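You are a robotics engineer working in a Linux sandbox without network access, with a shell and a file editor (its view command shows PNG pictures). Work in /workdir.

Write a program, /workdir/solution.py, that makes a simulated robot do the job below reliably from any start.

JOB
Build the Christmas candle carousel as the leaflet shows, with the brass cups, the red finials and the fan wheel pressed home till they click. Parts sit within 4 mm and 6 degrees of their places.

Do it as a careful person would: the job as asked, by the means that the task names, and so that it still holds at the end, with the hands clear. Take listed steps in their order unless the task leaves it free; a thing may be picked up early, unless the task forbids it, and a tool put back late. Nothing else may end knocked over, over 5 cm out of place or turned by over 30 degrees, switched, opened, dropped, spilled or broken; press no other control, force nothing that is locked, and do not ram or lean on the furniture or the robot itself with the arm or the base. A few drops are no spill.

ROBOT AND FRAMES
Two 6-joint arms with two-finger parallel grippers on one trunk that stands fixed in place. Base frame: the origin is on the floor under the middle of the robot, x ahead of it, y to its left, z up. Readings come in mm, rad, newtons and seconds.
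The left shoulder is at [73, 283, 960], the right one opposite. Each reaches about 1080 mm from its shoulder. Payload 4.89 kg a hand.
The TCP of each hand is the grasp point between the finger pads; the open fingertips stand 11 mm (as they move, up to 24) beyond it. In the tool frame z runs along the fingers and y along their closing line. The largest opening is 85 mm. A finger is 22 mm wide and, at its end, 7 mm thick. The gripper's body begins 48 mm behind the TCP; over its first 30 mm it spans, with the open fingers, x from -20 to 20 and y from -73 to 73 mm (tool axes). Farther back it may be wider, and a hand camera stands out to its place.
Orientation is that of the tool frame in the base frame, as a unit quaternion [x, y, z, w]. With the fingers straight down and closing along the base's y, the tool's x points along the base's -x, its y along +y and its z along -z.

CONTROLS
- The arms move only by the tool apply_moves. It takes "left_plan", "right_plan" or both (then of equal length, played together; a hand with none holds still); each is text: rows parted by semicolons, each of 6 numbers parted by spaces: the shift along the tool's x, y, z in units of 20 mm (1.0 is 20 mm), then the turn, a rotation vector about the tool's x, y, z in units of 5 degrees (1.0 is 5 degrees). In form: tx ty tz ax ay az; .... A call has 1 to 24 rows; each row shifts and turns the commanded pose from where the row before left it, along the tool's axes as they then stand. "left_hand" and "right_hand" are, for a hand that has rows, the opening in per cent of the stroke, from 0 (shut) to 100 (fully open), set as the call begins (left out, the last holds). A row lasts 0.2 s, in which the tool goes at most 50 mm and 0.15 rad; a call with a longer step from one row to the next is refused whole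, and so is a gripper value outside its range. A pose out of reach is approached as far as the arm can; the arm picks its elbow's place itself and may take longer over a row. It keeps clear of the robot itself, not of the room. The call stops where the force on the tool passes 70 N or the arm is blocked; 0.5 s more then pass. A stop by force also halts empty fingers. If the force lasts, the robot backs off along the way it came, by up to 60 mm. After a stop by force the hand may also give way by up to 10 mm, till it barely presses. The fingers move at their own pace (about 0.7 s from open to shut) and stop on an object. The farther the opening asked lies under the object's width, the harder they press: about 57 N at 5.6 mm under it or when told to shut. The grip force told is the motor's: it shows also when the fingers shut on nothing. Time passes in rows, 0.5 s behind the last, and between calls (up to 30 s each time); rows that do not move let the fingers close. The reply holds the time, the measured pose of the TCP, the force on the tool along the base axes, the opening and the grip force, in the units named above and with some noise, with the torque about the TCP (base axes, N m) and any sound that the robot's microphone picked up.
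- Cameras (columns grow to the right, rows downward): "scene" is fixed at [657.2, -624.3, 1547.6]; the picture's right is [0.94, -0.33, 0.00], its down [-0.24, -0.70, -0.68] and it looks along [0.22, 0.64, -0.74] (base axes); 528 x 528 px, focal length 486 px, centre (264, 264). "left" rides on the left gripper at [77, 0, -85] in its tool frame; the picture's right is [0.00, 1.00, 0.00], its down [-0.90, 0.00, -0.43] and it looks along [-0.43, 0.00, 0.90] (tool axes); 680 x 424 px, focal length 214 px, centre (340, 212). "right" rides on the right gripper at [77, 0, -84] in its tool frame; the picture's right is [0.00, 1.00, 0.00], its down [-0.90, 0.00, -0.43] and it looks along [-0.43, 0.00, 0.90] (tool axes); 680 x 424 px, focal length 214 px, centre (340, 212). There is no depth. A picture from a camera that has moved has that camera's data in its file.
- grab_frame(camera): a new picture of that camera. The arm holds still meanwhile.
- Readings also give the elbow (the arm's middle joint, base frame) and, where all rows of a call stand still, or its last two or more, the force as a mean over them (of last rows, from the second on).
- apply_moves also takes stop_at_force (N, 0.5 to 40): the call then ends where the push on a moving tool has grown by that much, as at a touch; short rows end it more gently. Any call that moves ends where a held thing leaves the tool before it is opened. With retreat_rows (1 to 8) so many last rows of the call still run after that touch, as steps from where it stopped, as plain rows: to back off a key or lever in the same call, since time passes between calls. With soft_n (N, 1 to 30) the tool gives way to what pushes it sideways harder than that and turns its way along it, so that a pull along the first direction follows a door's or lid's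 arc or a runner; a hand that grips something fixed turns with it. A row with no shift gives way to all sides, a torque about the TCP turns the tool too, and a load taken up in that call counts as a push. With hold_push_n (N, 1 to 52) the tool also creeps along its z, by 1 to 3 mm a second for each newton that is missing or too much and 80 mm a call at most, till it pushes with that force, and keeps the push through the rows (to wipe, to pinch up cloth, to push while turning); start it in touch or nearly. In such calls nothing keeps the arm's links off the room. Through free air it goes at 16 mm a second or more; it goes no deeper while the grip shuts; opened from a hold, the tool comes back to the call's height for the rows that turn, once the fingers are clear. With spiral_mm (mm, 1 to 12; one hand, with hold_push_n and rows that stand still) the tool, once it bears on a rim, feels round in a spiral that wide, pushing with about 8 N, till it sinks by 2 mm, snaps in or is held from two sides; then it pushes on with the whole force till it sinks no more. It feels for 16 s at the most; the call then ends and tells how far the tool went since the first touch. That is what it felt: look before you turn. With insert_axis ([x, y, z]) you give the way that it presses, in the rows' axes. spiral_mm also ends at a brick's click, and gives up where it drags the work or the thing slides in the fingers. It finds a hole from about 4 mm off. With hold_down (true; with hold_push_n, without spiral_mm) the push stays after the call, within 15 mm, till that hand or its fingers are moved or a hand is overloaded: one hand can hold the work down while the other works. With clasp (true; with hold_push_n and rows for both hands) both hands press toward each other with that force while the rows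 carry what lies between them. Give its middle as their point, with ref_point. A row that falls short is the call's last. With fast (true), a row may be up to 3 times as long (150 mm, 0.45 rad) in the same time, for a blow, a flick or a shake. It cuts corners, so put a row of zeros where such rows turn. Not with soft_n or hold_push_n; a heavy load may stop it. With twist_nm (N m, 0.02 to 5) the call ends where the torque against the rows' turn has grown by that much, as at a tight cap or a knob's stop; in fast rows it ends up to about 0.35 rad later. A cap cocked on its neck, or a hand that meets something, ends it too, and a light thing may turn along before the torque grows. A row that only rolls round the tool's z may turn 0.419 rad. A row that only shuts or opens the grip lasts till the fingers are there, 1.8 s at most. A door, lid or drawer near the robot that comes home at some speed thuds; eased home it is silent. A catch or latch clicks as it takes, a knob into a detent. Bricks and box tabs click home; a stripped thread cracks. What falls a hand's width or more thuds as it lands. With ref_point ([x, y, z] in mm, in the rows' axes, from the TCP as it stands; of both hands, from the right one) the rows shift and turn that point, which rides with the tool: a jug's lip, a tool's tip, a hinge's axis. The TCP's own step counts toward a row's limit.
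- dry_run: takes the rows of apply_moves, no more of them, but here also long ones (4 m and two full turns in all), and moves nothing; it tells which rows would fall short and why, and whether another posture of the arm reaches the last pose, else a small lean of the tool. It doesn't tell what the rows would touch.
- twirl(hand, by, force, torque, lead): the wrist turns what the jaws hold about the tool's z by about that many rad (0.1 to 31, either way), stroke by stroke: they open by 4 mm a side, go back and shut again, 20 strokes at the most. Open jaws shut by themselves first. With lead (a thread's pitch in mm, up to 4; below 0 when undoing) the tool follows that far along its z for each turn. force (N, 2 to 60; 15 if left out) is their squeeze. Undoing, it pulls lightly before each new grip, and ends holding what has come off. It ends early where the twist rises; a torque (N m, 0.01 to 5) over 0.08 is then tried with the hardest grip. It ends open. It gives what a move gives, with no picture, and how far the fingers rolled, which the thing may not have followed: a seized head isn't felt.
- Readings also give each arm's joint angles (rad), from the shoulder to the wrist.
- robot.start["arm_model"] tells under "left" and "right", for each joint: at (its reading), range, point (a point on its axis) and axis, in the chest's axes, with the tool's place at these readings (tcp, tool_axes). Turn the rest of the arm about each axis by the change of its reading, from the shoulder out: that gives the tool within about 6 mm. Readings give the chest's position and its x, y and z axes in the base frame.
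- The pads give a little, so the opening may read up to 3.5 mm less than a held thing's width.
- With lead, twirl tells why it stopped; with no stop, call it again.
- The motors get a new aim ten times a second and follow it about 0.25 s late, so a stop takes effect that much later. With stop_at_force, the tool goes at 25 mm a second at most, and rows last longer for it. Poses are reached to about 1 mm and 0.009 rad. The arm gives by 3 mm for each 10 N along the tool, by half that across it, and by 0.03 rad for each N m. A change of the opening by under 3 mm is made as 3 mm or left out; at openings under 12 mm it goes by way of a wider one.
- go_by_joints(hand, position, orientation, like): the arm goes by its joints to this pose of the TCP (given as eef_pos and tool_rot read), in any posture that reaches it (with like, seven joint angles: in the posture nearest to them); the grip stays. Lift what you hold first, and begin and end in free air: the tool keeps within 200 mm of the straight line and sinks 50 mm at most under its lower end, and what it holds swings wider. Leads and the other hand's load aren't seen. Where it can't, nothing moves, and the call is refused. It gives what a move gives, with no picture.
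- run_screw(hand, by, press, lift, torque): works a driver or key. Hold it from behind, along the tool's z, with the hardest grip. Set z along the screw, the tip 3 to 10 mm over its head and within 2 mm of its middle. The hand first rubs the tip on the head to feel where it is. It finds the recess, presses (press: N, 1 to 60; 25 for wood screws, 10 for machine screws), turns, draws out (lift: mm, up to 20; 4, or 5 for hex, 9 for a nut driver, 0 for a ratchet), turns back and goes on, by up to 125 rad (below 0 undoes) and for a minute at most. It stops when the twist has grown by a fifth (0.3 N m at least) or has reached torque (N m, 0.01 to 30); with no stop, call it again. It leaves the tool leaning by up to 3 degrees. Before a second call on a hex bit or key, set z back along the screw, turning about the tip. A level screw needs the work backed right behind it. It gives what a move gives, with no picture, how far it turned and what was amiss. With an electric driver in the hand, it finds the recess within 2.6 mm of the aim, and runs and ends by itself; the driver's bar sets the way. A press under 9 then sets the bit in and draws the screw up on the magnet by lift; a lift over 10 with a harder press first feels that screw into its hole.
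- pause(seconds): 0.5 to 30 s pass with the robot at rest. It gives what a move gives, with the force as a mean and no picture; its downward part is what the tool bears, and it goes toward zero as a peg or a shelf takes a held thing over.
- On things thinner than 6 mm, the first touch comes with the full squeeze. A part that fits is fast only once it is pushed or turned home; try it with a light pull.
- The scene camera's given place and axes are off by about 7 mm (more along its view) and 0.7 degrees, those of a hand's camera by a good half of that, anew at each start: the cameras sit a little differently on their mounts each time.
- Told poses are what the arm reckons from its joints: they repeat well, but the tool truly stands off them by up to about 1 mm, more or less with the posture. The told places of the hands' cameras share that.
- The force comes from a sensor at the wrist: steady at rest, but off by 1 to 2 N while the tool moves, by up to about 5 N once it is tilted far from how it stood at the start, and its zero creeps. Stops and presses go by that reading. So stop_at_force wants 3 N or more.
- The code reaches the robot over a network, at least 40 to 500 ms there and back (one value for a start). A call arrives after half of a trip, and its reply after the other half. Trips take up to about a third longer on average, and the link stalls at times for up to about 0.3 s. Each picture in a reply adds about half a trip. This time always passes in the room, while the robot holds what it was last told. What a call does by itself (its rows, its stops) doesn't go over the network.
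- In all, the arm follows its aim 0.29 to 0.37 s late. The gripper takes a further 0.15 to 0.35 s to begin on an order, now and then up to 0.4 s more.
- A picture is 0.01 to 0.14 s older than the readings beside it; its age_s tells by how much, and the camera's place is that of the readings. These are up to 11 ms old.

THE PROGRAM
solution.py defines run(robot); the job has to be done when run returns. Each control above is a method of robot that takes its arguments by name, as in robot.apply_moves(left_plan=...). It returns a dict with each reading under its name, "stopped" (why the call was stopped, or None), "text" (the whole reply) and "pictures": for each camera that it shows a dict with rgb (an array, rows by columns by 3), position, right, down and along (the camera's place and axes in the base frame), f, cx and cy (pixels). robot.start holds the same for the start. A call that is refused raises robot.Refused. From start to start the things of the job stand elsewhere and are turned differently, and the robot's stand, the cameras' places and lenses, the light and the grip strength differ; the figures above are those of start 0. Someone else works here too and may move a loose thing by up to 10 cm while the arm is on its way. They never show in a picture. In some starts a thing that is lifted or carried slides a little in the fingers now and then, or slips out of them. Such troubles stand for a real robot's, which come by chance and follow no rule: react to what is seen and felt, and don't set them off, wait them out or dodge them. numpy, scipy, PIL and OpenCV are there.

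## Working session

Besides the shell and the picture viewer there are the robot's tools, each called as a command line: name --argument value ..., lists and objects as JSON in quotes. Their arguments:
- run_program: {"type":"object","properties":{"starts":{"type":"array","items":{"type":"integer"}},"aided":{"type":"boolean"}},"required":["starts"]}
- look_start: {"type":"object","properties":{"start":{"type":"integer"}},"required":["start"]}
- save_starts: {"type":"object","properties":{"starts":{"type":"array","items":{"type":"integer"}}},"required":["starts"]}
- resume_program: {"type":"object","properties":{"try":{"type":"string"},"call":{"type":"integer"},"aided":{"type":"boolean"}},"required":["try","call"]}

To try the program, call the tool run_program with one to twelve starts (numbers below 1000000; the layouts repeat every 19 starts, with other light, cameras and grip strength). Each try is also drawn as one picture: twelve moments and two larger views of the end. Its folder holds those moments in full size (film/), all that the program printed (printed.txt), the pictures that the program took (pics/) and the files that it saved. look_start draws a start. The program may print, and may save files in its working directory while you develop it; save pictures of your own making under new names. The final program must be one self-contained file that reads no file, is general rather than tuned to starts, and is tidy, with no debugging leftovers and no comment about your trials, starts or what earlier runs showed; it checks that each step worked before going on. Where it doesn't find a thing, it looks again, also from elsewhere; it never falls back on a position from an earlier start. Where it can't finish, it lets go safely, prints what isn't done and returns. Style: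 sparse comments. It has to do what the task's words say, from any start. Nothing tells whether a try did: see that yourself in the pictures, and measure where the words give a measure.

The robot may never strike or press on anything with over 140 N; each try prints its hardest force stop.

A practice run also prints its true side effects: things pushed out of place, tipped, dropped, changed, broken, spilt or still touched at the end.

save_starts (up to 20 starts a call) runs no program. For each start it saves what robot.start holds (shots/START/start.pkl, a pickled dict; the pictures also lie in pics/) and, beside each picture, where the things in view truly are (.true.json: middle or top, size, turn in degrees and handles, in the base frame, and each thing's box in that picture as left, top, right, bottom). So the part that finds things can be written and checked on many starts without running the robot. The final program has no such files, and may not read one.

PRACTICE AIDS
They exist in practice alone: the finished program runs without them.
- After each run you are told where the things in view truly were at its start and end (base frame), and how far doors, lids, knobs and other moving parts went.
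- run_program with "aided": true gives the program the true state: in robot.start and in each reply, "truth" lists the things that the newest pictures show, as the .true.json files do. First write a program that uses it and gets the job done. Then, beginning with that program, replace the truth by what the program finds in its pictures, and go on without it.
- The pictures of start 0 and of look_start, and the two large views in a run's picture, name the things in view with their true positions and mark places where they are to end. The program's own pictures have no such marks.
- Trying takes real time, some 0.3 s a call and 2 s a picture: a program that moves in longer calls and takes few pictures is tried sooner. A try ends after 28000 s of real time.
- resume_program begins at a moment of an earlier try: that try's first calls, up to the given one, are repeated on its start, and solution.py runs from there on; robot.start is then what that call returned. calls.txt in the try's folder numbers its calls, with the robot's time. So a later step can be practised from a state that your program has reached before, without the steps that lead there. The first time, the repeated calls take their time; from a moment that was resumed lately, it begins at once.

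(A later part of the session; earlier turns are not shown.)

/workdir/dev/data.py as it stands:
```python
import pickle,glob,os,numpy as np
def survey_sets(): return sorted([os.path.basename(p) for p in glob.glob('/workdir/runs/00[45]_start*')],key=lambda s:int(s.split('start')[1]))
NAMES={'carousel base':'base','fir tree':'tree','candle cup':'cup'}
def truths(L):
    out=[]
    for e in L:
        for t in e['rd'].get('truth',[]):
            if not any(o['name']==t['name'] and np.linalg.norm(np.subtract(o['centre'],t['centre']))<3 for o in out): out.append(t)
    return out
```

```bash
cd /workdir/dev; cat src/c_vision.py; cat lay.py; cat lg.sh mv.sh; cat show.py; cat t4.py; cat build.py
```

```text
# ---------------------------------------------------------------- pictures

# Straight edges of the open gripper in the tool frame; the background lies left of each.
GRIPPER_EDGES = np.array([
    [9.91, -48.04, 9.05, 9.9, -42.94, 9.04], [7.46, -42.64, 11.17, -4.06, -42.56, 11.17],
    [-10.93, -42.61, 5.23, -10.93, -42.6, -23.09], [16.54, -31.38, -46.44, 16.55, -25.14, -53.75],
    [16.91, -33.25, -62.47, 16.91, -39.59, -55.02], [11.81, -71.34, -60.19, 11.81, -73.56, -42.7],
    [-11.99, -61.97, -40.69, -11.99, -60.66, -50.69], [6.86, -66.62, -32.82, 6.85, -62.51, -31.33],
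    [9.72, -14.56, -47.92, 9.72, -9.07, -47.93], [9.73, -6.8, -48.23, 9.73, -1.6, -49.63],
    [6.83, -55.93, -21.21, 6.83, -55.85, -4.4]]).reshape(-1, 2, 3)
GLINTS = {"brass": (0, 4), "dark": (0, 4, 10, 18)}
MOUNT = Pose([77, 0, -84], turn(-25.5 * DEG * LEFT) @ spin(90 * DEG))


def sample(image, uv):
    uv = np.float32(uv).reshape(len(uv), -1, 2)
    return cv2.remap(image, uv[..., 0], uv[..., 1], cv2.INTER_LINEAR, borderMode=cv2.BORDER_REPLICATE)


def ramp(x, low, high):
    return np.clip((x - low) / (high - low), 0, 1)


def peak(rows, where):
    """The fractional index of each row's greatest value, which is looked for in where."""
    k, i = np.arange(len(rows)), where[:, 1:-1].argmax(1) + 1
    a, b, c = rows[k, i - 1], rows[k, i], rows[k, i + 1]
    return i + np.clip((a - c) / np.minimum(2 * (a - 2 * b + c), -1e-9), -1, 1), b


class Camera:
    """A hand's camera. Its true seat on the hand is worked out from how it sees the open fingers."""

    def __init__(self, picture):
        self.f, self.centre = picture["f"], np.array([picture["cx"], picture["cy"]]) - 0.5
        self.size = np.array(picture["rgb"].shape[1::-1])
        self.seat, self.table_colour = MOUNT, None

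    def pixels(self, points):
        return points[..., :2] / np.maximum(points[..., 2:], 8) * self.f + self.centre

    def calibrate(self, images):
        grey = np.median([cv2.cvtColor(image, cv2.COLOR_RGB2GRAY) for image in images], 0).astype(np.float32)
        along = np.repeat(GRIPPER_EDGES[:, 1] - GRIPPER_EDGES[:, 0], 9, 0)
        points = np.linspace(GRIPPER_EDGES[:, 0], GRIPPER_EDGES[:, 1], 9, axis=1).reshape(-1, 3)
        points, along = np.r_[points, points * [1, -1, 1]], np.r_[along, along * [-1, 1, -1]]

        def seat(x):
            return MOUNT * Pose(x[:3], turn(x[3:6] * DEG))

        def seen(x):
            uv = self.pixels(seat(x).into(points))
            t = self.pixels(seat(x).into(points + 0.01 * along)) - uv
            t /= np.linalg.norm(t, axis=1)[:, None]
            return uv, t[:, ::-1] * [1, -1], t

        def contrast(x):
            uv, n, _ = seen(x)
            return (sample(soft, uv + 3 * n) - sample(soft, uv - 3 * n)).sum()

        soft = cv2.GaussianBlur(np.log(grey + 20), (0, 0), 2)
        grid = np.arange(-10.5, 11, 1.5)
        x = max((np.r_[p, 0, 0, 0, 0] for p in itertools.product(grid, grid, 2 * grid)), key=contrast)
        for reach in (6, 4, 2, 2):
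            uv, n, t = seen(x)
            steps = np.arange(-reach - 2, reach + 2.01, 0.25)
            rows = sum(sample(grey, (uv + k * t)[:, None] + n[:, None] * steps[:, None]) for k in (-1, 0, 1))
            slope = ndimage.gaussian_filter1d(rows / 3, 3, axis=1, order=1)[:, 8:-8]
            index, strength = peak(slope, slope)
            edges = uv + n * (index / 4 - reach)[:, None]
            good = (strength > 1.5) & (uv > 3).all(1) & (uv < self.size - 4).all(1)
            x = least_squares(lambda x: np.r_[(((seen(x)[0] - edges) * n).sum(1) + x[6]) * good, 0.5 * x[3:6]], x,
                              loss="cauchy", f_scale=1.5 if reach > 4 else 0.4).x
        self.seat = seat(x)


class View:
    """A picture, the pose it was taken from, and how much each pixel looks like each material."""

    def __init__(self, rgb, camera, tool, opening):
        self.camera, self.tool, self.pose = camera, tool, tool * camera.seat
        self.rgb = rgb
        self.blind = self.shadow([tool.out(hull) for hull in sum(gripper(opening), [])[:7]])
        self.blind[[0, -1]] = self.blind[:, [0, -1]] = 1
        self.racks = np.zeros_like(self.blind)
        logs = np.log(cv2.GaussianBlur(np.float32(rgb), (0, 0), 0.6) + 4)
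        colour = np.dstack([logs[..., 0] - logs[..., 1], logs[..., 2] - logs[..., 1], logs[..., 1]])
        a, b, light = cv2.split(colour - self.table_colour(colour))
        yellow, warm = -b - 1.3 * a, ramp(a, 0.09, 0.16) * ramp(-b, 0.0, 0.08)
        red = ramp(a, 0.53, 0.75) * ramp(-yellow, 0.1, 0.4) * ramp(a + light, -1.6, -1.1)
        brass = ramp(yellow, 0.08, 0.35) * ramp(a, -0.02, 0.1)
        brown = ramp(a + b - 0.15 * light, 0.08, 0.18)
        tones = {
            "red": red, "brass": brass, "green": ramp(-a, 0.08, 0.28) * ramp(light, -2.6, -2.0),
            "wood": warm * (1 - brown) * (1 - brass), "dark": warm * brown * (1 - red) * (1 - brass),
            "white": ramp(a + b, 0.04, 0.09) * ramp(-a, -0.18, -0.13) * ramp(light, -0.6, -0.3),
            "table": ramp(-np.hypot(a, b), -0.09, -0.04) * ramp(light, -1.3, -0.9),
            "black": 1.2 * (0.3 - light)}
        self.packed = {tone: np.uint8(np.clip(60 * image + 0.5, 0, 255)) for tone, image in tones.items()}

    def tone(self, name, uv=None):
        return (self.packed[name] if uv is None else sample(self.packed[name], uv)) / np.float32(60)

    def table_colour(self, colour):
        spots = np.array(list(itertools.product(range(700, 1060, 15), range(-600, 700, 15), [TABLE])))
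        spots = spots[self.sees(spots)]
        known = self.camera.table_colour
        if len(spots) < 30:
            return known
        seen = sample(colour, self.project(spots))[:, 0]
        middle = np.median(seen, 0) if known is None else known
        for _ in range(3):
            alike = seen[np.hypot(*(seen - middle)[:, :2].T) < 0.05]
            if len(alike) >= 15:
                middle = np.percentile(alike, [50, 50, 60], axis=0).diagonal()
        self.camera.table_colour = np.float32(middle)
        return self.camera.table_colour

    def project(self, points):
        return self.camera.pixels(self.pose.into(points))

    def shadow(self, hulls):
        mask = np.zeros(self.rgb.shape[:2], np.uint8)
        for hull in hulls:
            if self.pose.into(hull)[:, 2].max() > 8:
                cv2.fillConvexPoly(mask, cv2.convexHull(np.int32(self.project(hull) * 16)), 1, shift=4)
        return mask

    def mind(self, racks):
        """Wood has no outline in front of a rack."""
        self.racks = cv2.dilate(self.shadow(racks), disc(2))

    def with_blind(self, blind):
        view = copy.copy(self)
        view.blind = blind.copy()
        view.blind[[0, -1]] = view.blind[:, [0, -1]] = 1
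        return view

    def sees(self, points):
        return (sample(self.blind, self.project(points))[:, 0] == 0) & (self.pose.into(points)[:, 2] > 30)

    def share(self, tone, points):
        """How much the points that are in sight look like a material."""
        points = points[self.sees(points)]
        return float(self.tone(tone, self.project(points)).mean()) if len(points) else math.nan

    def layer(self, image, origin, cell, shape, height):
        """The picture laid on a level grid; grid rows run along x."""
        lens = np.array([[self.camera.f, 0, self.camera.centre[0]], [0, self.camera.f, self.camera.centre[1]], [0, 0, 1]])
        H = self.pose.R.T @ np.c_[cell * LEFT, cell * AHEAD, [*origin, height] - self.pose.p]
        laid = cv2.warpPerspective(image, lens @ H, shape[::-1], flags=cv2.INTER_LINEAR | cv2.WARP_INVERSE_MAP)
        laid[H[2, 0] * np.arange(shape[1]) + H[2, 1] * np.arange(shape[0])[:, None] + H[2, 2] < 30] = 0
        return laid

    def outlines(self, pieces, pose):
        """For each material of a shape: points on its visible outline, and the outline's normals in the picture."""
        eye = pose.into(self.pose.p)[2]
        painted, codes, found = np.zeros_like(self.blind), {}, {}
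        for tone, corners in sorted(pieces, key=lambda piece: -abs(piece[1][:, 2].mean() - eye)):
            hull = pose.out(corners)
            inside = self.pose.into(hull)
            if inside[:, 2].min() < 20:
                continue
            uv = self.camera.pixels(inside)
            ring = cv2.convexHull(np.float32(uv), returnPoints=False)[:, 0]
            after = np.roll(ring, -1)
            cv2.fillConvexPoly(painted, np.int32(uv[ring] * 16), codes.setdefault(tone, len(codes) + 1), shift=4)
            if not tone:
                continue
            sides = uv[after] - uv[ring]
            lengths = np.hypot(*sides.T) + 1e-9
            ends = np.cumsum(lengths)
            at = np.linspace(0, ends[-1], int(min(max(ends[-1] / 2.5, 10), 150)), endpoint=False)
            k = np.searchsorted(ends, at)
            short = ((ends[k] - at) / lengths[k])[:, None]
            found.setdefault(tone, []).append(
                np.c_[hull[ring[k]] * short + hull[after[k]] * (1 - short), sides[k, ::-1] * [1, -1] / lengths[k, None]])
        for tone, rows in found.items():
            points, normals = np.hsplit(np.vstack(rows), [3])
            across = self.project(points)[:, None] + normals[:, None] * np.array([[-1], [2], [-3], [3.5]])
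            inner, outer = sample(painted, np.round(across[:, :2])).T == codes[tone]
            keep = inner & ~outer & ~sample(self.blind, across).any(1)
            if tone == "wood":
                keep &= ~sample(self.racks, across).any(1)
            if keep.any():
                yield tone, points[keep], normals[keep]

    def edges(self, tone, points, normals, reach):
        """How far along each normal, in pixels, the material really ends, and how clearly."""
        uv = self.project(points)
        scale = self.camera.f / max(self.pose.into(points)[:, 2].mean(), 60)
        pixels = min(max(reach * scale, 2.5), 25)
        steps = np.arange(-int(2 * pixels) - 3, int(2 * pixels) + 4) / 2
        line = uv[:, None] + normals[:, None] * steps[:, None]
        rows = self.tone(tone, line)
        fall = np.minimum(rows[:, :-6] - rows[:, 6:], 1.5)
        if tone in ("brass", "dark"):
            # Glints look like other materials, so where the table begins counts for more.
            table = self.tone("table", line)
            near = np.max([self.tone(tone, line - depth * scale * normals[:, None]) for depth in GLINTS[tone]], 0)
            fall = np.maximum(0.6 * fall, (table[:, 6:] - table[:, :-6]) * near[:, :-6])
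        index, clarity = peak(fall, fall * (1 - 0.5 * (steps[3:-3] / pixels) ** 2))
        offsets = steps[3] + index / 2
        if reach < 3:
            steps = offsets[:, None] + np.arange(-6, 5) / 2
            rows = np.float32(sample(self.rgb, uv[:, None] + normals[:, None] * steps[..., None]))
            change = ((rows[:, 2:] - rows[:, :-2]) * (rows[:, -1:] - rows[:, :1])).sum(2)
            offsets += (peak(change, change)[0] - 5) / 2
        return offsets, ramp(clarity, 0.15, 0.45)


def fit(pieces, pose, views, slack, reaches=(5, 3, 2, 2), axes=np.eye(3), pivot=None, focus=None):
    """Moves a shape till its outline lies on the edges in the views. Gives the pose and a score of 0 to 1.

    slack: how far it is likely to be off along the axes (mm) and about them (degrees).
    """
    prior, stiffness = pose, 1 / (np.maximum(slack, 1e-3) * np.repeat([1, DEG], 3)) ** 2
    pivot = np.mean([corners.mean(0) for _, corners in pieces], 0) if pivot is None else pivot
    score = 0.0
    for reach in reaches:
        centre, rows = pose.out(pivot), []
        for number, view in enumerate(views):
            for tone, points, normals in view.outlines(pieces, pose):
                offsets, clarity = view.edges(tone, points, normals, reach)
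                inside = view.pose.into(points)
                scale = view.camera.f / inside[:, 2:]
                pull = np.c_[normals, -(normals * inside[:, :2] / inside[:, 2:]).sum(1)] * scale @ view.pose.R.T
                near = 1.0 if focus is None else 0.01 + np.exp(-((points - focus) ** 2).sum(1) / 2 / 9 ** 2)
                rows.append(np.c_[pull @ axes, np.cross(points - centre, pull) @ axes, offsets, clarity,
                                  clarity * near, scale, np.full(len(points), number)])
        if not rows:
            return pose, 0.0
        rows = np.vstack(rows)
        J, (offsets, clarity, weights, scale, numbers) = rows[:, :6], rows[:, 6:].T
        numbers = numbers.astype(int)
        weights = weights * np.minimum(1, 60 / (np.bincount(numbers, weights) + 1e-6))[numbers]
        gone = np.r_[(centre - prior.out(pivot)) @ axes, rotvec(pose.R @ prior.R.T) @ axes]
        step = np.zeros(6)
        for spread in np.array([1, 0.5, 0.25, 0.25])[:, None] * reach * scale + 0.3:
            w = weights / (1 + ((offsets - J @ step) / spread) ** 2)
            step = np.linalg.solve(J.T * w @ J + np.diag(stiffness), J.T @ (w * offsets) - stiffness * gone)
        pose = pose.turned(turn(axes @ step[3:]), centre).moved(axes @ step[:3])
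        hits = clarity * np.exp(-((offsets - J @ step) / (0.7 + 0.5 * scale)) ** 2 / 2)
        shares = np.sort(np.bincount(numbers, hits) / (np.bincount(numbers) + 6))
        score = float(shares[len(shares) // 3:].mean())
    return pose, score


SLIDES = np.array(list(itertools.product(np.arange(-7, 7.1, 0.5), np.arange(-7, 7.1, 0.5), np.arange(-6, 6.1, 2))))


def slide(kind, held, pads, view):
    """How a held part has most likely slid between the pads, as a pose in the tool frame, and how much speaks for it.

    Colours fail in the hand's shadow, so any edge counts.
    """
    rows = [np.c_[view.tool.into(points), normals] for _, points, normals in view.outlines(kind.pieces, view.tool * held)]
    if sum(map(len, rows)) < 30:
        return Pose(0 * UP), 0.0
    points, normals = np.hsplit(np.vstack(rows), [3])
    slides, free = SLIDES, max(high - low for low, high, *_ in kind.holds)
    if free > 70:
        near = SLIDES[(abs(SLIDES[:, 0]) < 3.1) & (SLIDES[:, 1] == 0)]
        slides = np.vstack([SLIDES] + [near - way * np.r_[held.axis[::2], 0] for way in np.arange(7.5, 24, 0.5)])
    x, z, angle = slides.T
    arm = points - pads
    moved = points + np.c_[x, 0 * x, z][:, None] + np.cross(LEFT, arm) * (angle * DEG)[:, None, None]
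    uv = view.project(view.tool.out(moved))
    soft = cv2.GaussianBlur(np.float32(view.rgb), (0, 0), 0.6)
    slopes = [cv2.Scharr(soft, -1, *order) for order in ((1, 0), (0, 1))]
    xx, xy, yy = (sample((slopes[i] * slopes[j]).sum(2), uv) for i, j in ((0, 0), (0, 1), (1, 1)))
    u, v = normals.T
    contrast = np.sqrt(abs(xx * u * u + 2 * xy * u * v + yy * v * v))
    contrast /= np.percentile(contrast, 90, axis=0) + 80
    weights = 0.25 + v * v
    crisp = 0.75 * np.tanh(contrast) @ weights / weights.sum() - 0.1 * np.tanh((x * x + z * z) / 80) - 0.002 * angle ** 2
    firm = (np.hypot(x, z) < 1.1) & (angle == 0)
    x, z, angle = slides[crisp.argmax()]
    return Pose(0 * UP).turned(turn(angle * DEG * LEFT), pads).moved([x, 0, z]), crisp.max() - crisp[firm].max()


def best_turn(kind, pose, views):
    """The pose turned about its own axis till holes, blades and the like are where they are seen."""
    marks = [(tone, corners.mean(0)) for tone, corners in kind.pieces if apart(corners.mean(0), (0, 0)) > 20]
    angles = np.arange(0, kind.period, 1.5 * DEG)
    turns, likeness = pose.R @ np.array([spin(a) for a in angles]), np.zeros(len(angles))
    for tone, mark in marks:
        points = turns @ mark + pose.p
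        for view in views:
            shown = view.sees(points)
            if shown.any():
                seen = np.minimum(view.tone(tone, view.project(points))[:, 0], 2.5)
                likeness += shown * (seen - np.median(seen[shown]))
    return Pose(pose.p, turns[ndimage.gaussian_filter1d(likeness, 1, mode="wrap").argmax()])


def best_views(views, point, count):
    shown = [view for view in views if view.sees(point + 12 * np.r_[np.eye(3), -np.eye(3)]).sum() > 3]
    return sorted(shown, key=lambda view: norm(view.pose.p - point))[:count]


class Survey:
    """What several views agree on: where each material is, and from that where the parts are."""
    ORIGIN, CELL, SHAPE = np.array([500.0, -800.0]), 3.0, (240, 560)

    def __init__(self, views):
        self.views, self.layers = views, {}
        self.bare = cv2.morphologyEx(np.uint8(self.layer("table", TABLE) > 0.55), cv2.MORPH_OPEN, np.ones((3, 3)))
        labels = ndimage.label(cv2.morphologyEx(self.bare, cv2.MORPH_CLOSE, np.ones((9, 9))))[0]
        self.bare &= labels == np.bincount(labels[self.bare > 0]).argmax()
        self.table = cv2.fillConvexPoly(np.zeros_like(self.bare), cv2.convexHull(cv2.findNonZero(self.bare)), 1)
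        self.area = cv2.dilate(self.table, disc(4))
        self.racks = list(self.find_racks())
        for view in views:
            view.mind(self.racks)

    def layer(self, tone, height):
        height = 5 * round(height / 5)
        if (tone, height) not in self.layers:
            total = np.zeros(self.SHAPE + (3,), np.float32)
            for view in self.views:
                image = np.dstack([view.tone(tone), view.tone("table"), np.ones(view.blind.shape, np.float32)])
                laid = view.layer(image * (1 - view.blind[..., None]), self.ORIGIN, self.CELL, self.SHAPE, height)
                x, y = (np.indices(self.SHAPE) * self.CELL).T.T + (self.ORIGIN - view.pose.p[:2])[:, None, None]
                total += laid * (1 / (1 + (x * x + y * y) / 350 ** 2) ** 2)[..., None]
            against = 0 if tone == "table" else total[..., 1]
            self.layers[tone, height] = np.maximum(total[..., 0] - against, 0) / (total[..., 2] + 0.03)
        return self.layers[tone, height]

    def points(self, cells, height=TABLE):
        return np.c_[self.ORIGIN + self.CELL * np.reshape(cells, (-1, 2)), np.full(np.size(cells) // 2, height)]

    def cells(self, points):
        cells = np.int32(np.round((np.asarray(points)[:, :2] - self.ORIGIN) / self.CELL))
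        return tuple(np.clip(cells, 0, np.array(self.SHAPE) - 1).T)

    def leaflet(self, explained):
        """Points over whatever large thing covers the table but is no part and no rack."""
        known = np.zeros_like(self.bare)
        known[self.cells(explained)] = 1
        covered = self.table & ~self.bare & ~cv2.dilate(known, disc(6))
        depth = cv2.distanceTransform(cv2.morphologyEx(covered, cv2.MORPH_OPEN, disc(14)), cv2.DIST_L2, 3)
        return self.points(np.argwhere(depth > 0)) + np.outer(20 + 4 * self.CELL * depth[depth > 0], UP)

    def find_racks(self):
        wood = self.layer("wood", RACK) * self.area
        labels, count = ndimage.label(cv2.morphologyEx(np.uint8(ndimage.binary_fill_holes(wood > 0.6)), cv2.MORPH_OPEN, disc(7)))
        for label in range(1, count + 1):
            middle, sides, angle = cv2.minAreaRect(np.float32(np.argwhere(labels == label)))
            corners = self.points(cv2.boxPoints((middle, (sides[0] + 1, sides[1] + 1), angle)))[:, :2]
            if np.mean(wood[labels == label]) > 0.85:
                yield slab(corners, TABLE, RACK)

    def guesses(self, kind):
        """For each spot that looks like a cross-section of the kind, the likeliest stances."""
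        tries = []
        for pose, odds in kind.stances((0, 0)):
            height = pose.out(kind.middle)[2] + {CANDLE: 15, PILLAR: 40}.get(kind, 0) * (pose.tilt < 0.1)
            section = pose.out(kind.skin)
            section = section[(abs(section[:, 2] - height) < 6) & (kind is not FAN or np.hypot(*section[:, :2].T) < 17)]
            cells = np.int32(np.round(section[:, ::-1][:, 1:] / self.CELL))
            size = abs(cells).max() + 4
            shape = cv2.fillConvexPoly(np.zeros((2 * size + 1,) * 2, np.float32), cv2.convexHull(cells + size), 1)
            rim = cv2.dilate(shape, disc(3)) - cv2.dilate(shape, disc(1))
            match = cv2.filter2D(self.layer(kind.tone, height), -1, shape / shape.sum() - rim / rim.sum())
            tries.append((pose, odds, (match + odds) * self.area))
        best = np.max([match for _, _, match in tries], 0)
        size = int(max(kind.radius * (kind is not FAN), 15) / self.CELL)
        cells = np.argwhere((best == ndimage.maximum_filter(best, 2 * size + 1)) & (best > 0.2))
        for cell in sorted(cells, key=lambda cell: -best[tuple(cell)])[:STOCK[kind] + (2 if kind.radius > 50 else 7)]:
            low, stances = np.maximum(cell - size, 0), []
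            for pose, odds, match in tries:
                window = match[low[0]:cell[0] + size + 1, low[1]:cell[1] + size + 1]
                at = low + np.unravel_index(window.argmax(), window.shape)
                stances.append((window.max(), pose.moved(self.points(at, 0)[0]), odds))
            stances.sort(key=lambda entry: -entry[0])
            tilts = [round(pose.tilt, 2) for _, pose, _ in stances]
            yield [entry[1:] for k, entry in enumerate(stances) if entry[0] > 0.12 and tilts[:k].count(tilts[k]) < 8]

    def find(self, kind):
        """Gives (score, pose) for everything that may be a part of this kind."""
        for stances in self.guesses(kind):
            views = best_views(self.views, stances[0][0].out(kind.middle), 7)
            score, pose = likeliest(kind, stances, views)
            core = pose.out(0.6 * kind.sparse + 0.4 * kind.middle)
            if self.area[self.cells(core)].mean() > 0.9:
                yield score, pose


def resting_slack(pose, shift, twist):
    lean = 0.3 if math.sin(pose.tilt) < 0.05 else 1.5
    return shift, shift, 1, lean, lean, twist


def likeliest(kind, stances, views):
    """The stance that fits the views best, as (score, pose)."""
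    def turned(pose):
        return best_turn(kind, pose, views) if kind.period and not kind.flat else pose

    def fitted(stances, views, reaches):
        fits = [(*fit(kind.pieces, turned(pose), views, resting_slack(pose, 8, 15), reaches), odds)
                for pose, odds in stances]
        return sorted(fits, key=lambda entry: -entry[1] - entry[2])

    rough = fitted(stances, views[:5], (9, 5))
    pose, score, odds = fitted([(pose, odds) for pose, _, odds in rough[:4]], views, (6, 4, 2, 2))[0]
    leaning, better = fit(kind.pieces, pose, views, (8, 8, 8, 12, 12, 12), (6, 4, 3, 2, 2))
    return (better - 0.12, leaning) if better - 0.12 > score + max(odds, 0) else (score + odds, pose)


def disc(radius):
    return cv2.getStructuringElement(cv2.MORPH_ELLIPSE, (2 * radius + 1,) * 2)


def lay(job):
    w = job.world; job.look_round(); rng = np.random.default_rng(int(w.base.pose.p[0]))
    job.target = job.building_spot(); track = np.linspace(w.base.pose.p, job.target, 12)
    job.keep_out = np.vstack([slab(circle(r, 400), 0) + p for p in track for r in (40, 80, 120)])
    for kind, tilts in LAY:
        for tilt in tilts:
            for _ in range(5):
                try:
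                    if w.stale: job.look_round()
                    parts = sorted(w.loose(kind), key=lambda q: -q.pose.tilt); part = parts[0]
                    if abs(part.pose.tilt / DEG - tilt) < 12: break
                    spots = w.free_spots(part, max(kind.radius, kind.height / 2), job.keep_out)[:8]
                    goals = [Stop(kind, kind.resting(s, tilt, h * DEG), job.arms, grasps(kind), kind.period * kind.flat, c + rng.uniform(0, 3)) for s, c in spots for h in range(0, 360, 60)]
                    move = goals and first_move(job.start_stop(part), job.relay_stops(part, grasps(kind)), goals, w.ground(part))[1]
                    if not move: LOG.say('NOLAY', kind.name, tilt); break
                    job.carry(part, move)
                except Trouble as t:
                    LOG.say('TROUBLE', 'lay', t); job.free_hands(); w.stale = True
    LOG.say('LAID'); print(LOG.calls, 'laid'); w.stale = True
#!/bin/bash
# lg.sh run from to [regex to drop]
awk -v a=$2 -v b=$3 '$1>=a && $1<=b' /workdir/runs/$1/log.txt | grep -vE "${4:-found|carousel}" | sed -E 's/ +/ /g; s/\[ /[/g; s/\. / /g; s/\.\]/]/g' | cut -c1-${W:-150}
#!/bin/bash
awk -v a=$2 -v b=$3 '$1>=a && $1<=b' /workdir/runs/$1/moves.txt | sed -E 's/ +/ /g; s/\[ /[/g; s/\. / /g; s/\.\]/]/g' | cut -c1-${W:-150}
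from lk import *
# show.py w z run:call,call ...   zoomed on the held part (or the tool), with the believed parts
w,z=int(sys.argv[1]),float(sys.argv[2]); ims=[]
for a in sys.argv[3:]:
    run,calls=a.split(':'); L=looks(run)
    for r in L:
        if str(r['call']) in calls.split(','):
            v=view_of(r,L); T=[]
            allp=sum((placed(KINDS[n].pieces,Pose(p,R)) for n,p,R,s in r['parts']),[])
            c=v.tool.out(25*UP)
            if r['held']:
                k=KINDS[r['held'][0]]; p=v.tool*Pose(*r['held'][1:]); T=[(k.pieces,p)]; v.blind[:]=0
            im=zoom(v,c,w,z,T+[(allp,Pose([0,0,0]))]) if w<400 else draw(v,[(allp,Pose([0,0,0]))])
            ims.append(lab(im,run[9:]+':'+str(r['call'])))
sheet(ims,max(1,int(1450/ims[0].shape[1])),'a.png')
from fake import *
w=world_of([r for r in survey_sets() if int(r[-2:])%19==6][0]); r=Robot(); j=Fake(r); j.world=w
part=w.loose(STAR)[0]; w.parts=[part,w.base]; w.fixed=w.fixed[:0]
for hd in (0,90,180,270):
    part.pose=STAR.resting((720,200),97,hd*DEG); s=j.start_stop(part); a=np.isfinite(s.cost).any((0,2)); s.check(w.ground(part)); b=np.isfinite(s.cost).any((0,2))
    print(hd,sorted({(g.width,round(g.lean/DEG)) for g,x in zip(s.holds,a) if x}),sorted({(g.width,round(g.lean/DEG)) for g,x in zip(s.holds,b) if x}))
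for g in grasps(STAR):
    if g.width>15 and g.pose.R[1,1]>0 and g.lean<1.1: print(round(g.lean/DEG),round(g.cost,1),g.pose.out(fingertip(g.width)*UP).round(0),end='; ')
print(part.pose.out([[0,0,0],[0,0,10],[0,0,22],[0,0,59]]))
print()
part.pose=STAR.resting((720,200),97,0); s=j.start_stop(part); g=w.ground(part); s.check(g)
R=j.relay_stops(part,grasps(STAR)); print(len(R))
for q in R[:3]:
    q.check(g); print(q.pose.p,round(q.pose.tilt/DEG),(s.best+q.best).min(),sorted({(h.width,round(h.lean/DEG)) for h,x in zip(q.holds,np.isfinite(q.cost).any((0,2))) if x}))
print([(round(h.lean/DEG),h.pose.out(fingertip(25)*UP).round(0).tolist()) for h,x in zip(s.holds,np.isfinite(s.cost).any((0,2))) if x and h.lean<1.1 and h.pose.R[1,1]>0])
import sys,glob
files=sorted(glob.glob('/workdir/dev/src/*.py')); final='final' in sys.argv
s=''
for f in files:
    if not final and f.endswith('d_arm.py'): s+=open('/workdir/dev/devlog.py').read()
    s+=open(f).read()
L=[a for a in sys.argv if a.startswith('LAY=')]
if L: s=s.replace('    job.run()\n','    lay(job)\n    job.run()\n')+L[0]+'\n'+open('/workdir/dev/lay.py').read()
if final: s=''.join(l for l in s.splitlines(True) if not l.rstrip().endswith('#DEV'))
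open('/workdir/solution.py','w').write(s); compile(s,'solution.py','exec'); print(len(s.splitlines()),'lines')
```

```bash
cd /workdir/dev; ls /workdir/runs | tail -8; for r in 014_start2 014_start3 014_start4 014_start20 014_start29; do echo == $r; grep -nE "star|LAID|NOLAY" /workdir/runs/$r/log.txt | sed -E 's/ +/ /g' | cut -c1-150 | head -22; done; cat lk.py dv.py tumble.py | head -150
```

```text
013_start16
013_start17
013_start18
014_start2
014_start20
014_start29
014_start3
014_start4
== 014_start2
20:32 21 found star 0.63 [622.2 337.4 769.9] 0 | true [622. 338. 770.] y-162 t0
21:32 31 PLAN star t0 left lean 0 c0.7 [622. 337. 796.] t0 r-14 s459 24 -> spot t0 [830. 268. 796.] t0 r-1 s678 24
22:36 31 refit star 0.68 0.8 [622.4 337.3 769.6] 0 moved [ 0.2 -0. -0.2] | true [622. 338. 770.] y-162 t0
23:38 31 refit star 0.69 0.73 [622.4 337.5 769.5] 0 moved [-0. 0.2 -0.3] | true [622. 338. 770.] y-162 t0
24:40 31 picked star left lean 0 w 5.9 err [ 0.4 -0. 0.1]
25:44 31 held star 0.002 [0. 0. 1.5] 0 at [829.2 267.5 794.7] | true [829. 268. 795.] y-180 t1
26:46 31 down star [0. 0. 0.1]
27:49 32 refit star 0.82 0.82 [828.9 268.4 769.4] 0 moved [-0.4 0.3 -0.5] | true [828. 268. 770.] y180 t0
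28:49 34 PLAN star t0 left lean 45 c4.9 [829. 249. 773.] t45 r-111 s734 55 -> spot t97 [839. 247. 765.] t52 r65 s755 43
29:52 34 refit star 0.81 0.81 [829.1 268.4 768.8] 0 moved [ 0.2 -0. -1.1] | true [828. 268. 770.] y180 t0
30:54 34 refit star 0.82 0.78 [829.2 268.4 768.8] 0 moved [ 0. 0. -1.1] | true [828. 268. 770.] y180 t0
31:57 34 TROUBLE lay no good grip on the star
51:89 50 found star 0.46 [821.2 312.5 746.6] 97 | true [821. 313. 747.] y-152 t97
82:162 60 LAID
102:194 77 found star 0.48 [821.2 312.8 746.6] 96 | true [821. 313. 747.] y-152 t97
143:274 98 found star 0.49 [821.3 312.8 746.6] 96 | true [821. 313. 747.] y-152 t97
359:620 144 found star 0.51 [821.2 312.5 746.6] 97 | true [821. 313. 747.] y-152 t97
452:755 161 found star 0.51 [821.3 312.6 746.6] 97 | true [821. 313. 747.] y-152 t97
614:1028 207 cost star [[23]]
615:1028 207 PLAN star t97 left lean 59 c5.7 [822. 313. 769.] t38 r70 s585 43 -> spot t0 [872. 260. 767.] t59 r-66 s709 55
616:1031 207 refit star 0.64 0.76 [821.3 312.4 745.5] 96 moved [-0. -0.2 -1.3] | true [821. 313. 747.] y-152 t97
617:1033 207 refit star 0.67 0.77 [821.6 312.2 745.4] 96 moved [ 0.1 -0.2 -1.3] | true [821. 313. 747.] y-152 t97
== 014_start3
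20:32 21 found star 0.7 [802.8 451.8 769.9] 0 | true [803. 451. 770.] y117 t0
21:32 30 PLAN star t0 left lean 0 c0.7 [803. 452. 796.] t0 r77 s637 24 -> spot t0 [755. 511. 796.] t0 r18 s593 24
22:36 30 refit star 0.71 0.8 [802.4 451.7 769.5] 0 moved [-0.3 -0.1 -0.3] | true [803. 451. 770.] y117 t0
23:38 30 refit star 0.76 0.87 [802.3 451.6 769.6] 0 moved [ 0. -0.1 -0.2] | true [803. 451. 770.] y117 t0
24:40 30 picked star left lean 0 w 6.0 err [0.5 0. 0.2]
25:44 30 held star 0.008 [-1. 0. 2.] 0 at [754.5 510.6 794.8] | true [755. 510. 795.] y180 t0
26:46 30 down star [ 0. 0. -0.1]
27:49 30 refit star 0.81 0.8 [754.5 510.7 769.3] 0 moved [-0.1 -0.2 -0.6] | true [755. 510. 770.] y-180 t0
28:49 32 PLAN star t0 left lean 52 c4.9 [754. 531. 771.] t52 r-44 s657 55 -> spot t97 [733. 524. 766.] t45 r55 s455 43
29:52 32 refit star 0.75 0.73 [754.4 510.9 768.3] 0 moved [-0.1 0.1 -1.6] | true [755. 510. 770.] y-180 t0
30:54 32 refit star 0.75 0.66 [754.4 510.9 768.1] 0 moved [-0. -0.2 -1.8] | true [755. 510. 770.] y-180 t0
31:57 32 TROUBLE lay no good grip on the star
51:89 49 found star 0.47 [747.6 491.2 746.6] 96 | true [748. 491. 747.] y135 t97
82:164 59 LAID
101:196 76 found star 0.45 [748.6 491.6 746.7] 96 | true [748. 491. 747.] y135 t97
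349:630 163 found star 0.47 [748.8 493. 746.8] 95 | true [748. 491. 747.] y135 t97
394:708 182 found star 0.46 [747.4 491.2 746.7] 96 | true [748. 491. 747.] y135 t97
493:905 230 cost star [[23]]
494:905 230 PLAN star t96 left lean 59 c5.9 [748. 491. 769.] t37 r-28 s489 43 -> spot t0 [827. 488. 767.] t59 r-43 s727 55
495:909 230 refit star 0.53 0.7 [747.8 491.4 746.1] 96 moved [ 0.5 0.2 -0.7] | true [748. 491. 747.] y135 t97
496:911 231 refit star 0.57 0.77 [748.7 492. 745.5] 96 moved [ 0.6 0.7 -0.9] | true [748. 491. 747.] y135 t97
497:914 231 TROUBLE no good grip on the star
== 014_start4
14:32 21 found star 0.74 [640. -5.4 769.9] 0 | true [640. -5. 770.] y54 t0
21:32 25 PLAN star t0 left lean 52 c4.9 [624. 6. 771.] t52 r8 s445 55 -> spot t97 [654. -88. 766.] t45 r-41 s760 43
22:37 25 refit star 0.68 0.81 [640.4 -5.5 770. ] 0 moved [ 0.3 -0. 0.2] | true [640. -5. 770.] y54 t0
23:39 25 refit star 0.69 0.78 [640.5 -5.6 770. ] 0 moved [ 0.1 -0.1 0.1] | true [640. -5. 770.] y54 t0
24:42 25 TROUBLE lay no good grip on the star
44:73 42 found star 0.43 [649.1 -33.1 746.6] 97 | true [649. -33. 747.] y-7 t97
83:165 54 LAID
103:197 71 found star 0.47 [649.5 -32.9 746.6] 97 | true [649. -33. 747.] y-7 t97
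350:671 134 cost star [[17]]
351:671 134 PLAN star t97 right lean 38 c5.4 [648. -40. 764.] t59 r111 s489 43 -> SEAT [723. 96. 978.] t38 r26 s647 55
352:677 134 refit star 0.53 0.73 [648.7 -34.1 745.7] 97 moved [-1.4 -1.1 -0.8] | true [649. -33. 747.] y-7 t97
353:679 134 refit star 0.58 0.76 [648.8 -33.9 744.9] 97 moved [ 0.1 0.2 -1.6] | true [649. -33. 747.] y-7 t97
354:682 134 TROUBLE no good grip on the star
374:715 142 found star 0.5 [649.5 -42.1 746.6] 97 | true [649. -41. 747.] y-13 t97
375:715 158 cost star [[23]]
376:715 158 PLAN star t97 left lean 59 c6.1 [650. -42. 769.] t38 r-119 s724 43 -> spot t0 [809. 305. 767.] t59 r-59 s654 55
377:720 158 refit star 0.52 0.73 [649.8 -40.3 746.1] 96 moved [ 0.3 1.7 -0.7] | true [649. -41. 747.] y-13 t97
378:722 158 refit star 0.58 0.81 [650. -39.7 745.9] 97 moved [-0. 0.7 -0.6] | true [649. -41. 747.] y-13 t97
379:725 158 TROUBLE no good grip on the star
399:757 165 found star 0.52 [646. -48.2 746.8] 97 | true [646. -48. 747.] y-14 t97
400:757 169 cost star [[18]]
401:757 169 PLAN star t97 right lean 38 c6.4 [644. -55. 764.] t59 r121 s465 43 -> SEAT [723. 96. 978.] t38 r26 s647 55
== 014_start20
19:32 21 found star 0.65 [682.6 77.4 769.9] 0 | true [682. 78. 770.] y147 t0
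21:32 24 PLAN star t0 right lean 45 c4.9 [672. 62. 773.] t45 r-24 s531 55 -> spot t97 [ 800. -443. 765.] t52 r51 s672 43
22:34 25 refit star 0.63 0.67 [681.9 78.2 770.3] 0 moved [-0.7 0.8 0.5] | true [682. 78. 770.] y147 t0
23:36 25 refit star 0.65 0.73 [681.9 78.2 770.6] 0 moved [ 0. -0. 0.7] | true [682. 78. 770.] y147 t0
44:71 41 found star 0.49 [769. 118.2 752.8] 110 | true [768. 119. 754.] y75 t112
45:71 45 PLAN star t110 left lean 128 c4.9 [764. 122. 776.] t19 r6 s579 55 -> spot t97 [882. 228. 768.] t31 r-35 s655 43
46:76 45 refit star 0.57 0.62 [769. 118.2 752.4] 113 moved [0.7 0.4 1.2] | true [768. 119. 754.] y75 t112
47:78 45 refit star 0.65 0.75 [769. 118.1 752.5] 113 moved [ 0.2 0.3 -1.6] | true [768. 119. 754.] y75 t112
48:81 45 TROUBLE lay no good grip on the star
68:112 62 found star 0.45 [768.6 94.4 746.9] 98 | true [767. 95. 747.] y10 t97
100:189 73 LAID
119:221 89 found star 0.46 [768.5 94.4 747.3] 98 | true [767. 95. 747.] y10 t97
120:221 89 target [768. 12. 740.] [895.3 59.6 740. ] ['cross bar', 'finial', 'cup', 'star']
165:302 115 found star 0.5 [768.6 94.4 746.6] 97 | true [767. 95. 747.] y10 t97
167:302 115 target [768. 12. 740.] [895.5 59.5 740. ] ['star']
188:334 133 found star 0.52 [768.5 94.2 747.2] 98 | true [767. 95. 747.] y10 t97
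189:334 134 target [768. 12. 740.] [895.3 59.4 740. ] ['star']
209:366 152 found star 0.52 [768.4 94.5 746.8] 97 | true [767. 95. 747.] y10 t97
210:366 152 target [768. 12. 740.] [895.3 59.6 740. ] ['star']
== 014_start29
20:32 23 found star 0.64 [725.2 154.4 769.9] 0 | true [725. 154. 770.] y-22 t0
21:32 26 PLAN star t0 left lean 45 c4.9 [718. 137. 773.] t45 r-97 s631 55 -> spot t97 [869. 427. 765.] t52 r-55 s733 43
22:37 26 refit star 0.57 0.66 [725.4 154.6 770.1] 0 moved [0.1 0.1 0.2] | true [725. 154. 770.] y-22 t0
23:39 26 refit star 0.61 0.72 [725.5 154.7 769.9] 0 moved [0. 0.1 0.1] | true [725. 154. 770.] y-22 t0
from dv import *
def looks(run):
    out=[]
    with open(f'/workdir/runs/{run}/looks.pkl','rb') as f:
        while True:
            try: out.append(pickle.load(f))
            except EOFError: break
    F=sorted([f for f in glob.glob(f'/workdir/runs/{run}/pics/*.png') if not os.path.basename(f).startswith('000')],key=lambda f:int(os.path.basename(f).split('_')[0]))
    if len(F)!=len(out): print('pics',len(F),'records',len(out))
    for r,f in zip(out,F): r['run']=run; r['file']=f
    return out
def rgb_of(r): return cv2.imread(r['file'])[...,::-1].copy()
def view_of(r,L=None):
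    rgb=rgb_of(r); cam=Camera(dict(f=r['f'],cx=r['cx'],cy=r['cy'],rgb=rgb))
    last=[q for q in (L or [r]) if q['hand']==r['hand']][-1]
    cam.seat=Pose(*last['seat']); cam.table_colour=r['colour']
    v=View(rgb,cam,Pose(*r['tool']),r['width']); v.mind(r['racks']); v.r=r; return v
def true_of(r,name,p):
    T=[t for t in r['truth'] if LOG.NAMES.get(t['name'],t['name'])==name]
    return min(T,key=lambda t:norm(np.array(t['centre'])-p)) if T else None
def zoom(v,c,w,z,things=()):
    u=v.project(np.array([c],float))[0]; im=crop(np.uint8(v.rgb),u,w,w,z)
    for (pieces,p),col in zip(things,((255,0,255),(0,255,255),(255,255,0))):
        for tone,P,n in v.outlines(pieces,p):
            for q in v.project(P): cv2.circle(im,tuple(np.int32((q-u+w/2)*z)),1,col,-1)
    return im
import time,sys,pickle,os,glob
for f in sorted(glob.glob('/workdir/dev/src/*.py'))+['/workdir/dev/devlog.py']: exec(compile(open(f).read(),f,'exec'))
from data import *; from view import *
np.set_printoptions(precision=1,suppress=True,linewidth=170)
KINDS={k.name:k for k in STOCK}
def told(p):
    u,_,vt=np.linalg.svd(np.c_[p['right'],p['down'],p['along']]); return Pose(p['position'],u@vt)
def views_of(L,sel=lambda e:True):
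    V=[]
    for h in HANDS:
        E=[e for e in L if e['cam']==h]
        cam=Camera(E[0]['pic']); cam.calibrate([e['pic']['rgb'] for e in E if e['last'][h+'_width']>84])
        off=np.median([(told(e['pic'])*MOUNT.inv()).p-e['last'][h+'_eef_pos'] for e in E],0)
        for e in E:
            if sel(e): v=View(e['pic']['rgb'],cam,(told(e['pic'])*MOUNT.inv()).moved(-off),e['last'][h+'_width']); v.e=e; V.append(v)
    return V
def draw(view,things,z=1,col=(255,0,255)):
    im=cv2.resize(np.uint8(view.rgb),None,fx=z,fy=z,interpolation=cv2.INTER_CUBIC)
    for pieces,pose in things:
        for tone,P,n in view.outlines(pieces,pose):
            for u in view.project(P): cv2.circle(im,tuple(np.int32(np.round((u+.5)*z-.5))),0 if z<3 else 1,col,-1)
    return im
from fake import *
CASES=[(CUP,180),(CUP,105),(CUP,48),(TREE,101),(TREE,52),(PILLAR,91),(CANDLE,90),(CANDLE,0),(STAR,97),(FINIAL,90),(TURNTABLE,108),(TURNTABLE,18),(BAR,0),(FAN,0)]
FAILS=[]
def case(k,kind,tilt,seed):
    rng=np.random.default_rng(seed); run=[r for r in survey_sets() if int(r[-2:])%19==k][0]
    LOG.file=open('/workdir/dev/cache/t_%d_%s_%d_%d.txt'%(k,kind.name[:4],tilt,seed),'w'); LOG.move=lambda *a:None
    w=world_of(run); r=Robot(); j=Fake(r); r.job=j; j.world=w; j.rounds=1; j.n=0
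    try:
        while not j.base_ready: j.step()
    except Trouble: return 'base'
    for s in w.seats:
        if s.kind is kind: break
        if not w.loose(s.kind): return 'lack'
        p=w.loose(s.kind)[0]; w.survey.bare[w.survey.cells(p.middle+skin([box((-20,20),(-20,20),(0,1))],1))]=1; p.pose=w.place_of(s); w.fill(s,p); s.pressed=True; p.racked=False
    P=w.loose(kind); part=P[rng.integers(len(P))]
    S=[s for s in w.seats if s.kind is kind]; rng.shuffle(S)
    for p,s in zip([p for p in P if p is not part],S): p.pose=w.place_of(s); w.fill(s,p); s.pressed=True; p.racked=False
    g=w.ground(part)
    for _ in range(500):
        pose=kind.resting(part.middle+level(rng.uniform(0,7))*rng.uniform(20,110),tilt,rng.uniform(0,7)); pts=pose.out(kind.skin)
        if g.gaps(pts+UP,0)[0]>0 and w.survey.table[w.survey.cells(pts)].mean()>0.95: break
    else: return 'noroom'
    part.pose=pose; part.racked=False; j.n=0
    try:
        while not all(s.done for s in S) and j.n<10: j.step()
    except Trouble as t:
        g=w.ground(part); im=cv2.applyColorMap(np.uint8(np.clip(g.maps[0].reshape(g.shape)*3.,0,255)),cv2.COLORMAP_VIRIDIS)
        im.reshape(-1,3)[g.index(part.pose.out(kind.skin))]=(255,0,0); i,jj=np.int32((part.middle[:2]-g.origin)/2)
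        FAILS.append(lab(cv2.resize(np.pad(im,((70,70),(70,70),(0,0)))[i:i+140,jj:jj+140][::-1,::-1].copy(),None,fx=2,fy=2),'%s %d %d,%d'%(kind.name,k,*part.middle[:2])))
        return 'X(%d,%d)'%tuple(pose.p[:2])
    return str(j.n)+'b'*(r.bad>0)
if __name__=='__main__':
    for c in eval(sys.argv[1]):
        kind,tilt=CASES[c]; print(kind.name,tilt,' '.join('%d:%s'%(k,case(k,kind,tilt,k+int(sys.argv[3]))) for k in eval(sys.argv[2])),flush=True)
    if FAILS: sheet(FAILS,5,'t%s.png'%sys.argv[3])
```

```bash
cd /workdir/dev; grep -E "TROUBLE|found star|cost star" /workdir/runs/014_start2/log.txt | sed -E 's/ +/ /g' | cut -c1-120; echo; grep -E "TROUBLE|found star|cost star" /workdir/runs/014_start3/log.txt | sed -E 's/ +/ /g' | cut -c1-120; cat devlog.py | head -70
```

```text
32 21 found star 0.63 [622.2 337.4 769.9] 0 | true [622. 338. 770.] y-162 t0
57 34 TROUBLE lay no good grip on the star
89 50 found star 0.46 [821.2 312.5 746.6] 97 | true [821. 313. 747.] y-152 t97
194 77 found star 0.48 [821.2 312.8 746.6] 96 | true [821. 313. 747.] y-152 t97
241 81 TROUBLE the base is not where it was
274 98 found star 0.49 [821.3 312.8 746.6] 96 | true [821. 313. 747.] y-152 t97
581 131 TROUBLE the pillar does not go in
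620 144 found star 0.51 [821.2 312.5 746.6] 97 | true [821. 313. 747.] y-152 t97
716 149 TROUBLE the pillar does not go in
755 161 found star 0.51 [821.3 312.6 746.6] 97 | true [821. 313. 747.] y-152 t97
1028 207 cost star [[23]]
1036 207 TROUBLE no good grip on the star
1067 214 TROUBLE no star is found
1099 222 TROUBLE no star is found
1131 230 TROUBLE no star is found

32 21 found star 0.7 [802.8 451.8 769.9] 0 | true [803. 451. 770.] y117 t0
57 32 TROUBLE lay no good grip on the star
89 49 found star 0.47 [747.6 491.2 746.6] 96 | true [748. 491. 747.] y135 t97
196 76 found star 0.45 [748.6 491.6 746.7] 96 | true [748. 491. 747.] y135 t97
214 79 TROUBLE the cross bar is not where it was
536 139 TROUBLE the pillar is not where it was
598 152 TROUBLE the cross bar slipped out
630 163 found star 0.47 [748.8 493. 746.8] 95 | true [748. 491. 747.] y135 t97
677 173 TROUBLE the finial slipped out
708 182 found star 0.46 [747.4 491.2 746.7] 96 | true [748. 491. 747.] y135 t97
905 230 cost star [[23]]
914 231 TROUBLE no good grip on the star
945 239 found star 0.43 [745.1 487.2 746.6] 96 | true [744. 486. 747.] y133 t97
945 243 cost star [[18]]
955 244 TROUBLE no good grip on the star
987 252 found star 0.48 [736.2 477.8 746.7] 96 | true [736. 477. 747.] y130 t97
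987 256 cost star [[19]]
997 256 TROUBLE no good grip on the star
1029 264 TROUBLE no star is found
import time, pickle, traceback
np.set_printoptions(precision=1, suppress=True, linewidth=200)
class Log:
    NAMES = {'carousel base': 'base', 'fir tree': 'tree', 'candle cup': 'cup'}
    file = None; calls = 0; t = 0; true = []; records = []; job = None
    def open(self, robot):
        self.file = open('log.txt', 'w'); self.moves = open('moves.txt', 'w'); self.pk = open('looks.pkl', 'wb'); log = self
        class Proxy:
            start = robot.start
            def apply_moves(s, **k):
                log.calls += 1; r = robot.apply_moves(**k); log.t = r['t']; return r
            def grab_frame(s, **k):
                log.calls += 1; r = robot.grab_frame(**k); log.true = r.get('truth', []); return r
        return Proxy()
    def say(self, *a):
        a = [round(float(v), 2) if isinstance(v, np.floating) else v for v in a]
        print('%d %.0f' % (self.calls, time.process_time()), *a, file=self.file, flush=True)
        if a[0] == 'TROUBLE' and self.file: print(self.calls, *a)
    def truth(self, name, p):
        T = [t for t in self.true if self.NAMES.get(t['name'], t['name']) == name]
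        if not T: return ''
        t = min(T, key=lambda t: apart(t['centre'], p))
        return '| true %s y%d t%d' % (np.array(t['centre']), t['yaw'], t['tilt']) if apart(t['centre'], p) < 45 else ''
    def move(self, arm, r, aim, options):
        if not self.file: return
        print(self.calls, r['t'], arm.hand[0], arm.pose.p, 'e', arm.pose.p - aim.p, '%.1f' % (arm.pose.angle_to(aim) / DEG), 'F', arm.force, 'w', arm.width, r.get('heard', ''), (r['stopped'] or '')[:70], options or '', file=self.moves, flush=True)
        if r.get('heard') and r['heard'] != 'snap': self.say('heard', r['heard'])
    def picture(self, arm, picture, tool):
        w = self.job.world
        pickle.dump(dict(call=self.calls, hand=arm.hand, tool=(tool.p, tool.R), width=arm.width, seat=(arm.camera.seat.p, arm.camera.seat.R), f=picture['f'], cx=picture['cx'], cy=picture['cy'],
                         colour=arm.camera.table_colour, held=arm.part and (arm.part.kind.name, arm.held.p, arm.held.R), racks=w.racks, truth=self.true,
                         parts=[(q.kind.name, q.pose.p, q.pose.R, q.seat is not None) for q in w.parts if q is not arm.part]), self.pk); self.pk.flush()
    def held(self, arm, tool, pads, shift, evidence):
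        k = arm.part.kind; c = (tool * arm.held).out(k.height / 2 * UP)
        self.say('slid' if evidence > 0.045 else 'held', k.name, '%.3f' % evidence, shift.out(pads) - pads, '%.0f' % (rotvec(shift.R)[1] / DEG), 'at', c, self.truth(k.name, c))
    def plan(self, part, move):
        arm, grasp, take, stop, leave = move
        f = lambda t: '%s t%.0f r%.0f s%.0f' % (np.round(t.p), between(t.axis, -UP) / DEG, Posture(arm, t.p, t.R).roll / DEG, Posture(arm, t.p, t.R).span)
        self.say('PLAN', part.kind.name, 't%.0f' % (part.pose.tilt / DEG), arm.hand, 'lean %.0f c%.1f' % (grasp.lean / DEG, grasp.cost), f(take[0]), take[1], '->', 'SEAT' if stop.seat else 'spot t%.0f' % (stop.pose.tilt / DEG), f(leave[0]), leave[1])
LOG = Log()
```

```bash
cd /workdir/dev; ./lg.sh 014_start2 194 245 found; echo; ./mv.sh 014_start2 228 242
```

```text
194 61 carousel 0.87 [855.1 15.1 739.7] 76.4 | true [854 15 750] y-104 t0
194 77 target [720 12 740] [855.1 15.1 740 ] ['cross bar', 'finial']
194 79 PLAN finial t90 left lean 90 c1.0 [643 -50 769] t1 r-20 s641 38 -> spot t90 [801 187 769] t0 r-8 s667 38
199 79 other 0.81 [652.6 -51.4 749 ] 89
199 79 refit finial 0.76 0.84 [639.2 -49.4 749.4] 89 moved [-0.2 0.1 -0.6] | true [639 -49 750] y172 t90
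201 79 refit finial 0.78 0.83 [639.2 -49.5 749.3] 90 moved [0.1 -0 -0.7] | true [639 -49 750] y172 t90
203 79 picked finial left lean 90 w 20.0 err [-0.2 -0 -0.6]
207 79 held finial 0.000 [0 0 1] 0 at [798.1 186.9 776.5] | true [798 187 776] y-143 t90
209 79 down finial [0 0 0.1]
212 79 other 0.91 [811.6 184.1 748.4] 89
212 79 refit finial 0.85 0.86 [797.7 184.1 749.4] 90 moved [-0.3 -2.6 -0.4] | true [797 184 750] y-90 t90
212 80 PLAN cross bar t0 right lean 0 c1.1 [693 49 768] t0 r-59 s678 44 -> spot t0 [927 -509 768] t0 r-15 s763 44
217 80 refit cross bar 0.87 0.89 [692 47.7 746.7] 0 moved [-0.5 0.1 -0.3] 
219 80 refit cross bar 0.88 0.89 [691.9 47.8 746.8] 0 moved [-0.1 0.1 -0.2] 
221 80 picked cross bar right lean 0 w 25.9 err [0.1 0 0.5]
226 81 held cross bar 0.000 [0.5 0 0 ] 0 at [925.9 -508.7 771.6] 
228 81 down cross bar [0 0 0.1]
231 81 refit cross bar 0.91 0.91 [925.5 -509.1 747.1] 0 moved [-0.4 -0.2 -0.1] 
231 81 drag right 0.1 [-135.1 -3.1 0 ] 5
234 81 carousel 0.89 [854.7 15 739.6] 76.4 
241 81 carousel 0.03 [702.5 16.1 740 ] 76.6 
241 81 TROUBLE the base is not where it was

228 459.4 r [927.1 -508.9 768.6] e [0.1 0.1 20.8] 0.5 F [-0.3 0.8 0.4] w 25.9 stopped in row 5 (right hand): the force on the tool changed by as muc {
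229 460.9 r [927.1 -508.9 768.5] e [0 0 -0.1] 0.0 F [0.6 0.4 -0.9] w 43.9 {'right_hand': 51.8}
230 462.2 r [926.9 -508.9 796.4] e [-0.2 0 0.1] 0.1 F [0.2 -0.3 -0.9] w 43.9 
232 464.0 r [927.1 -508.9 899.7] e [0.2 0 -0.3] 0.1 F [0.3 -0.6 -0.7] w 43.9 
233 469.3 r [825.7 14.4 824.1] e [-2.7 -0.1 -1.5] 0.5 F [0.6 0 -0.5] w 56.0 {'right_hand': 65.9}
235 471.9 r [828 14.8 786.3] e [-0.4 0.3 -0.3] 0.3 F [0.2 -0.2 0.3] w 56.0 {'stop_at_force': 5}
236 473.7 r [828.2 13.8 780.8] e [-0.2 -0.7 8.2] 0.2 F [0.9 -0.1 0.5] w 56.0 stopped in row 6 (right hand): the force on the tool changed by as muc {'
237 479.2 r [702.5 11.1 775.6] e [0.9 0.2 0.3] 0.2 F [0.5 0.2 -0.3] w 56.0 
238 480.5 r [691.2 10.5 775.5] e [1.1 -0.1 0.2] 0.2 F [0.8 0.2 -0.5] w 56.0 
239 482.6 r [691 11.2 850.9] e [-0.2 0.7 0.3] 0.0 F [0.6 0.3 -1.2] w 56.0 
240 483.7 r [691 11.2 850.9] e [0 0 0.3] 0.0 F [0.7 0.1 -0.7] w 56.0 
242 485.9 r [691.3 11.8 1060.4] e [0.3 0.6 0.4] 0.0 F [0.3 0 -0.8] w 56.0 
```

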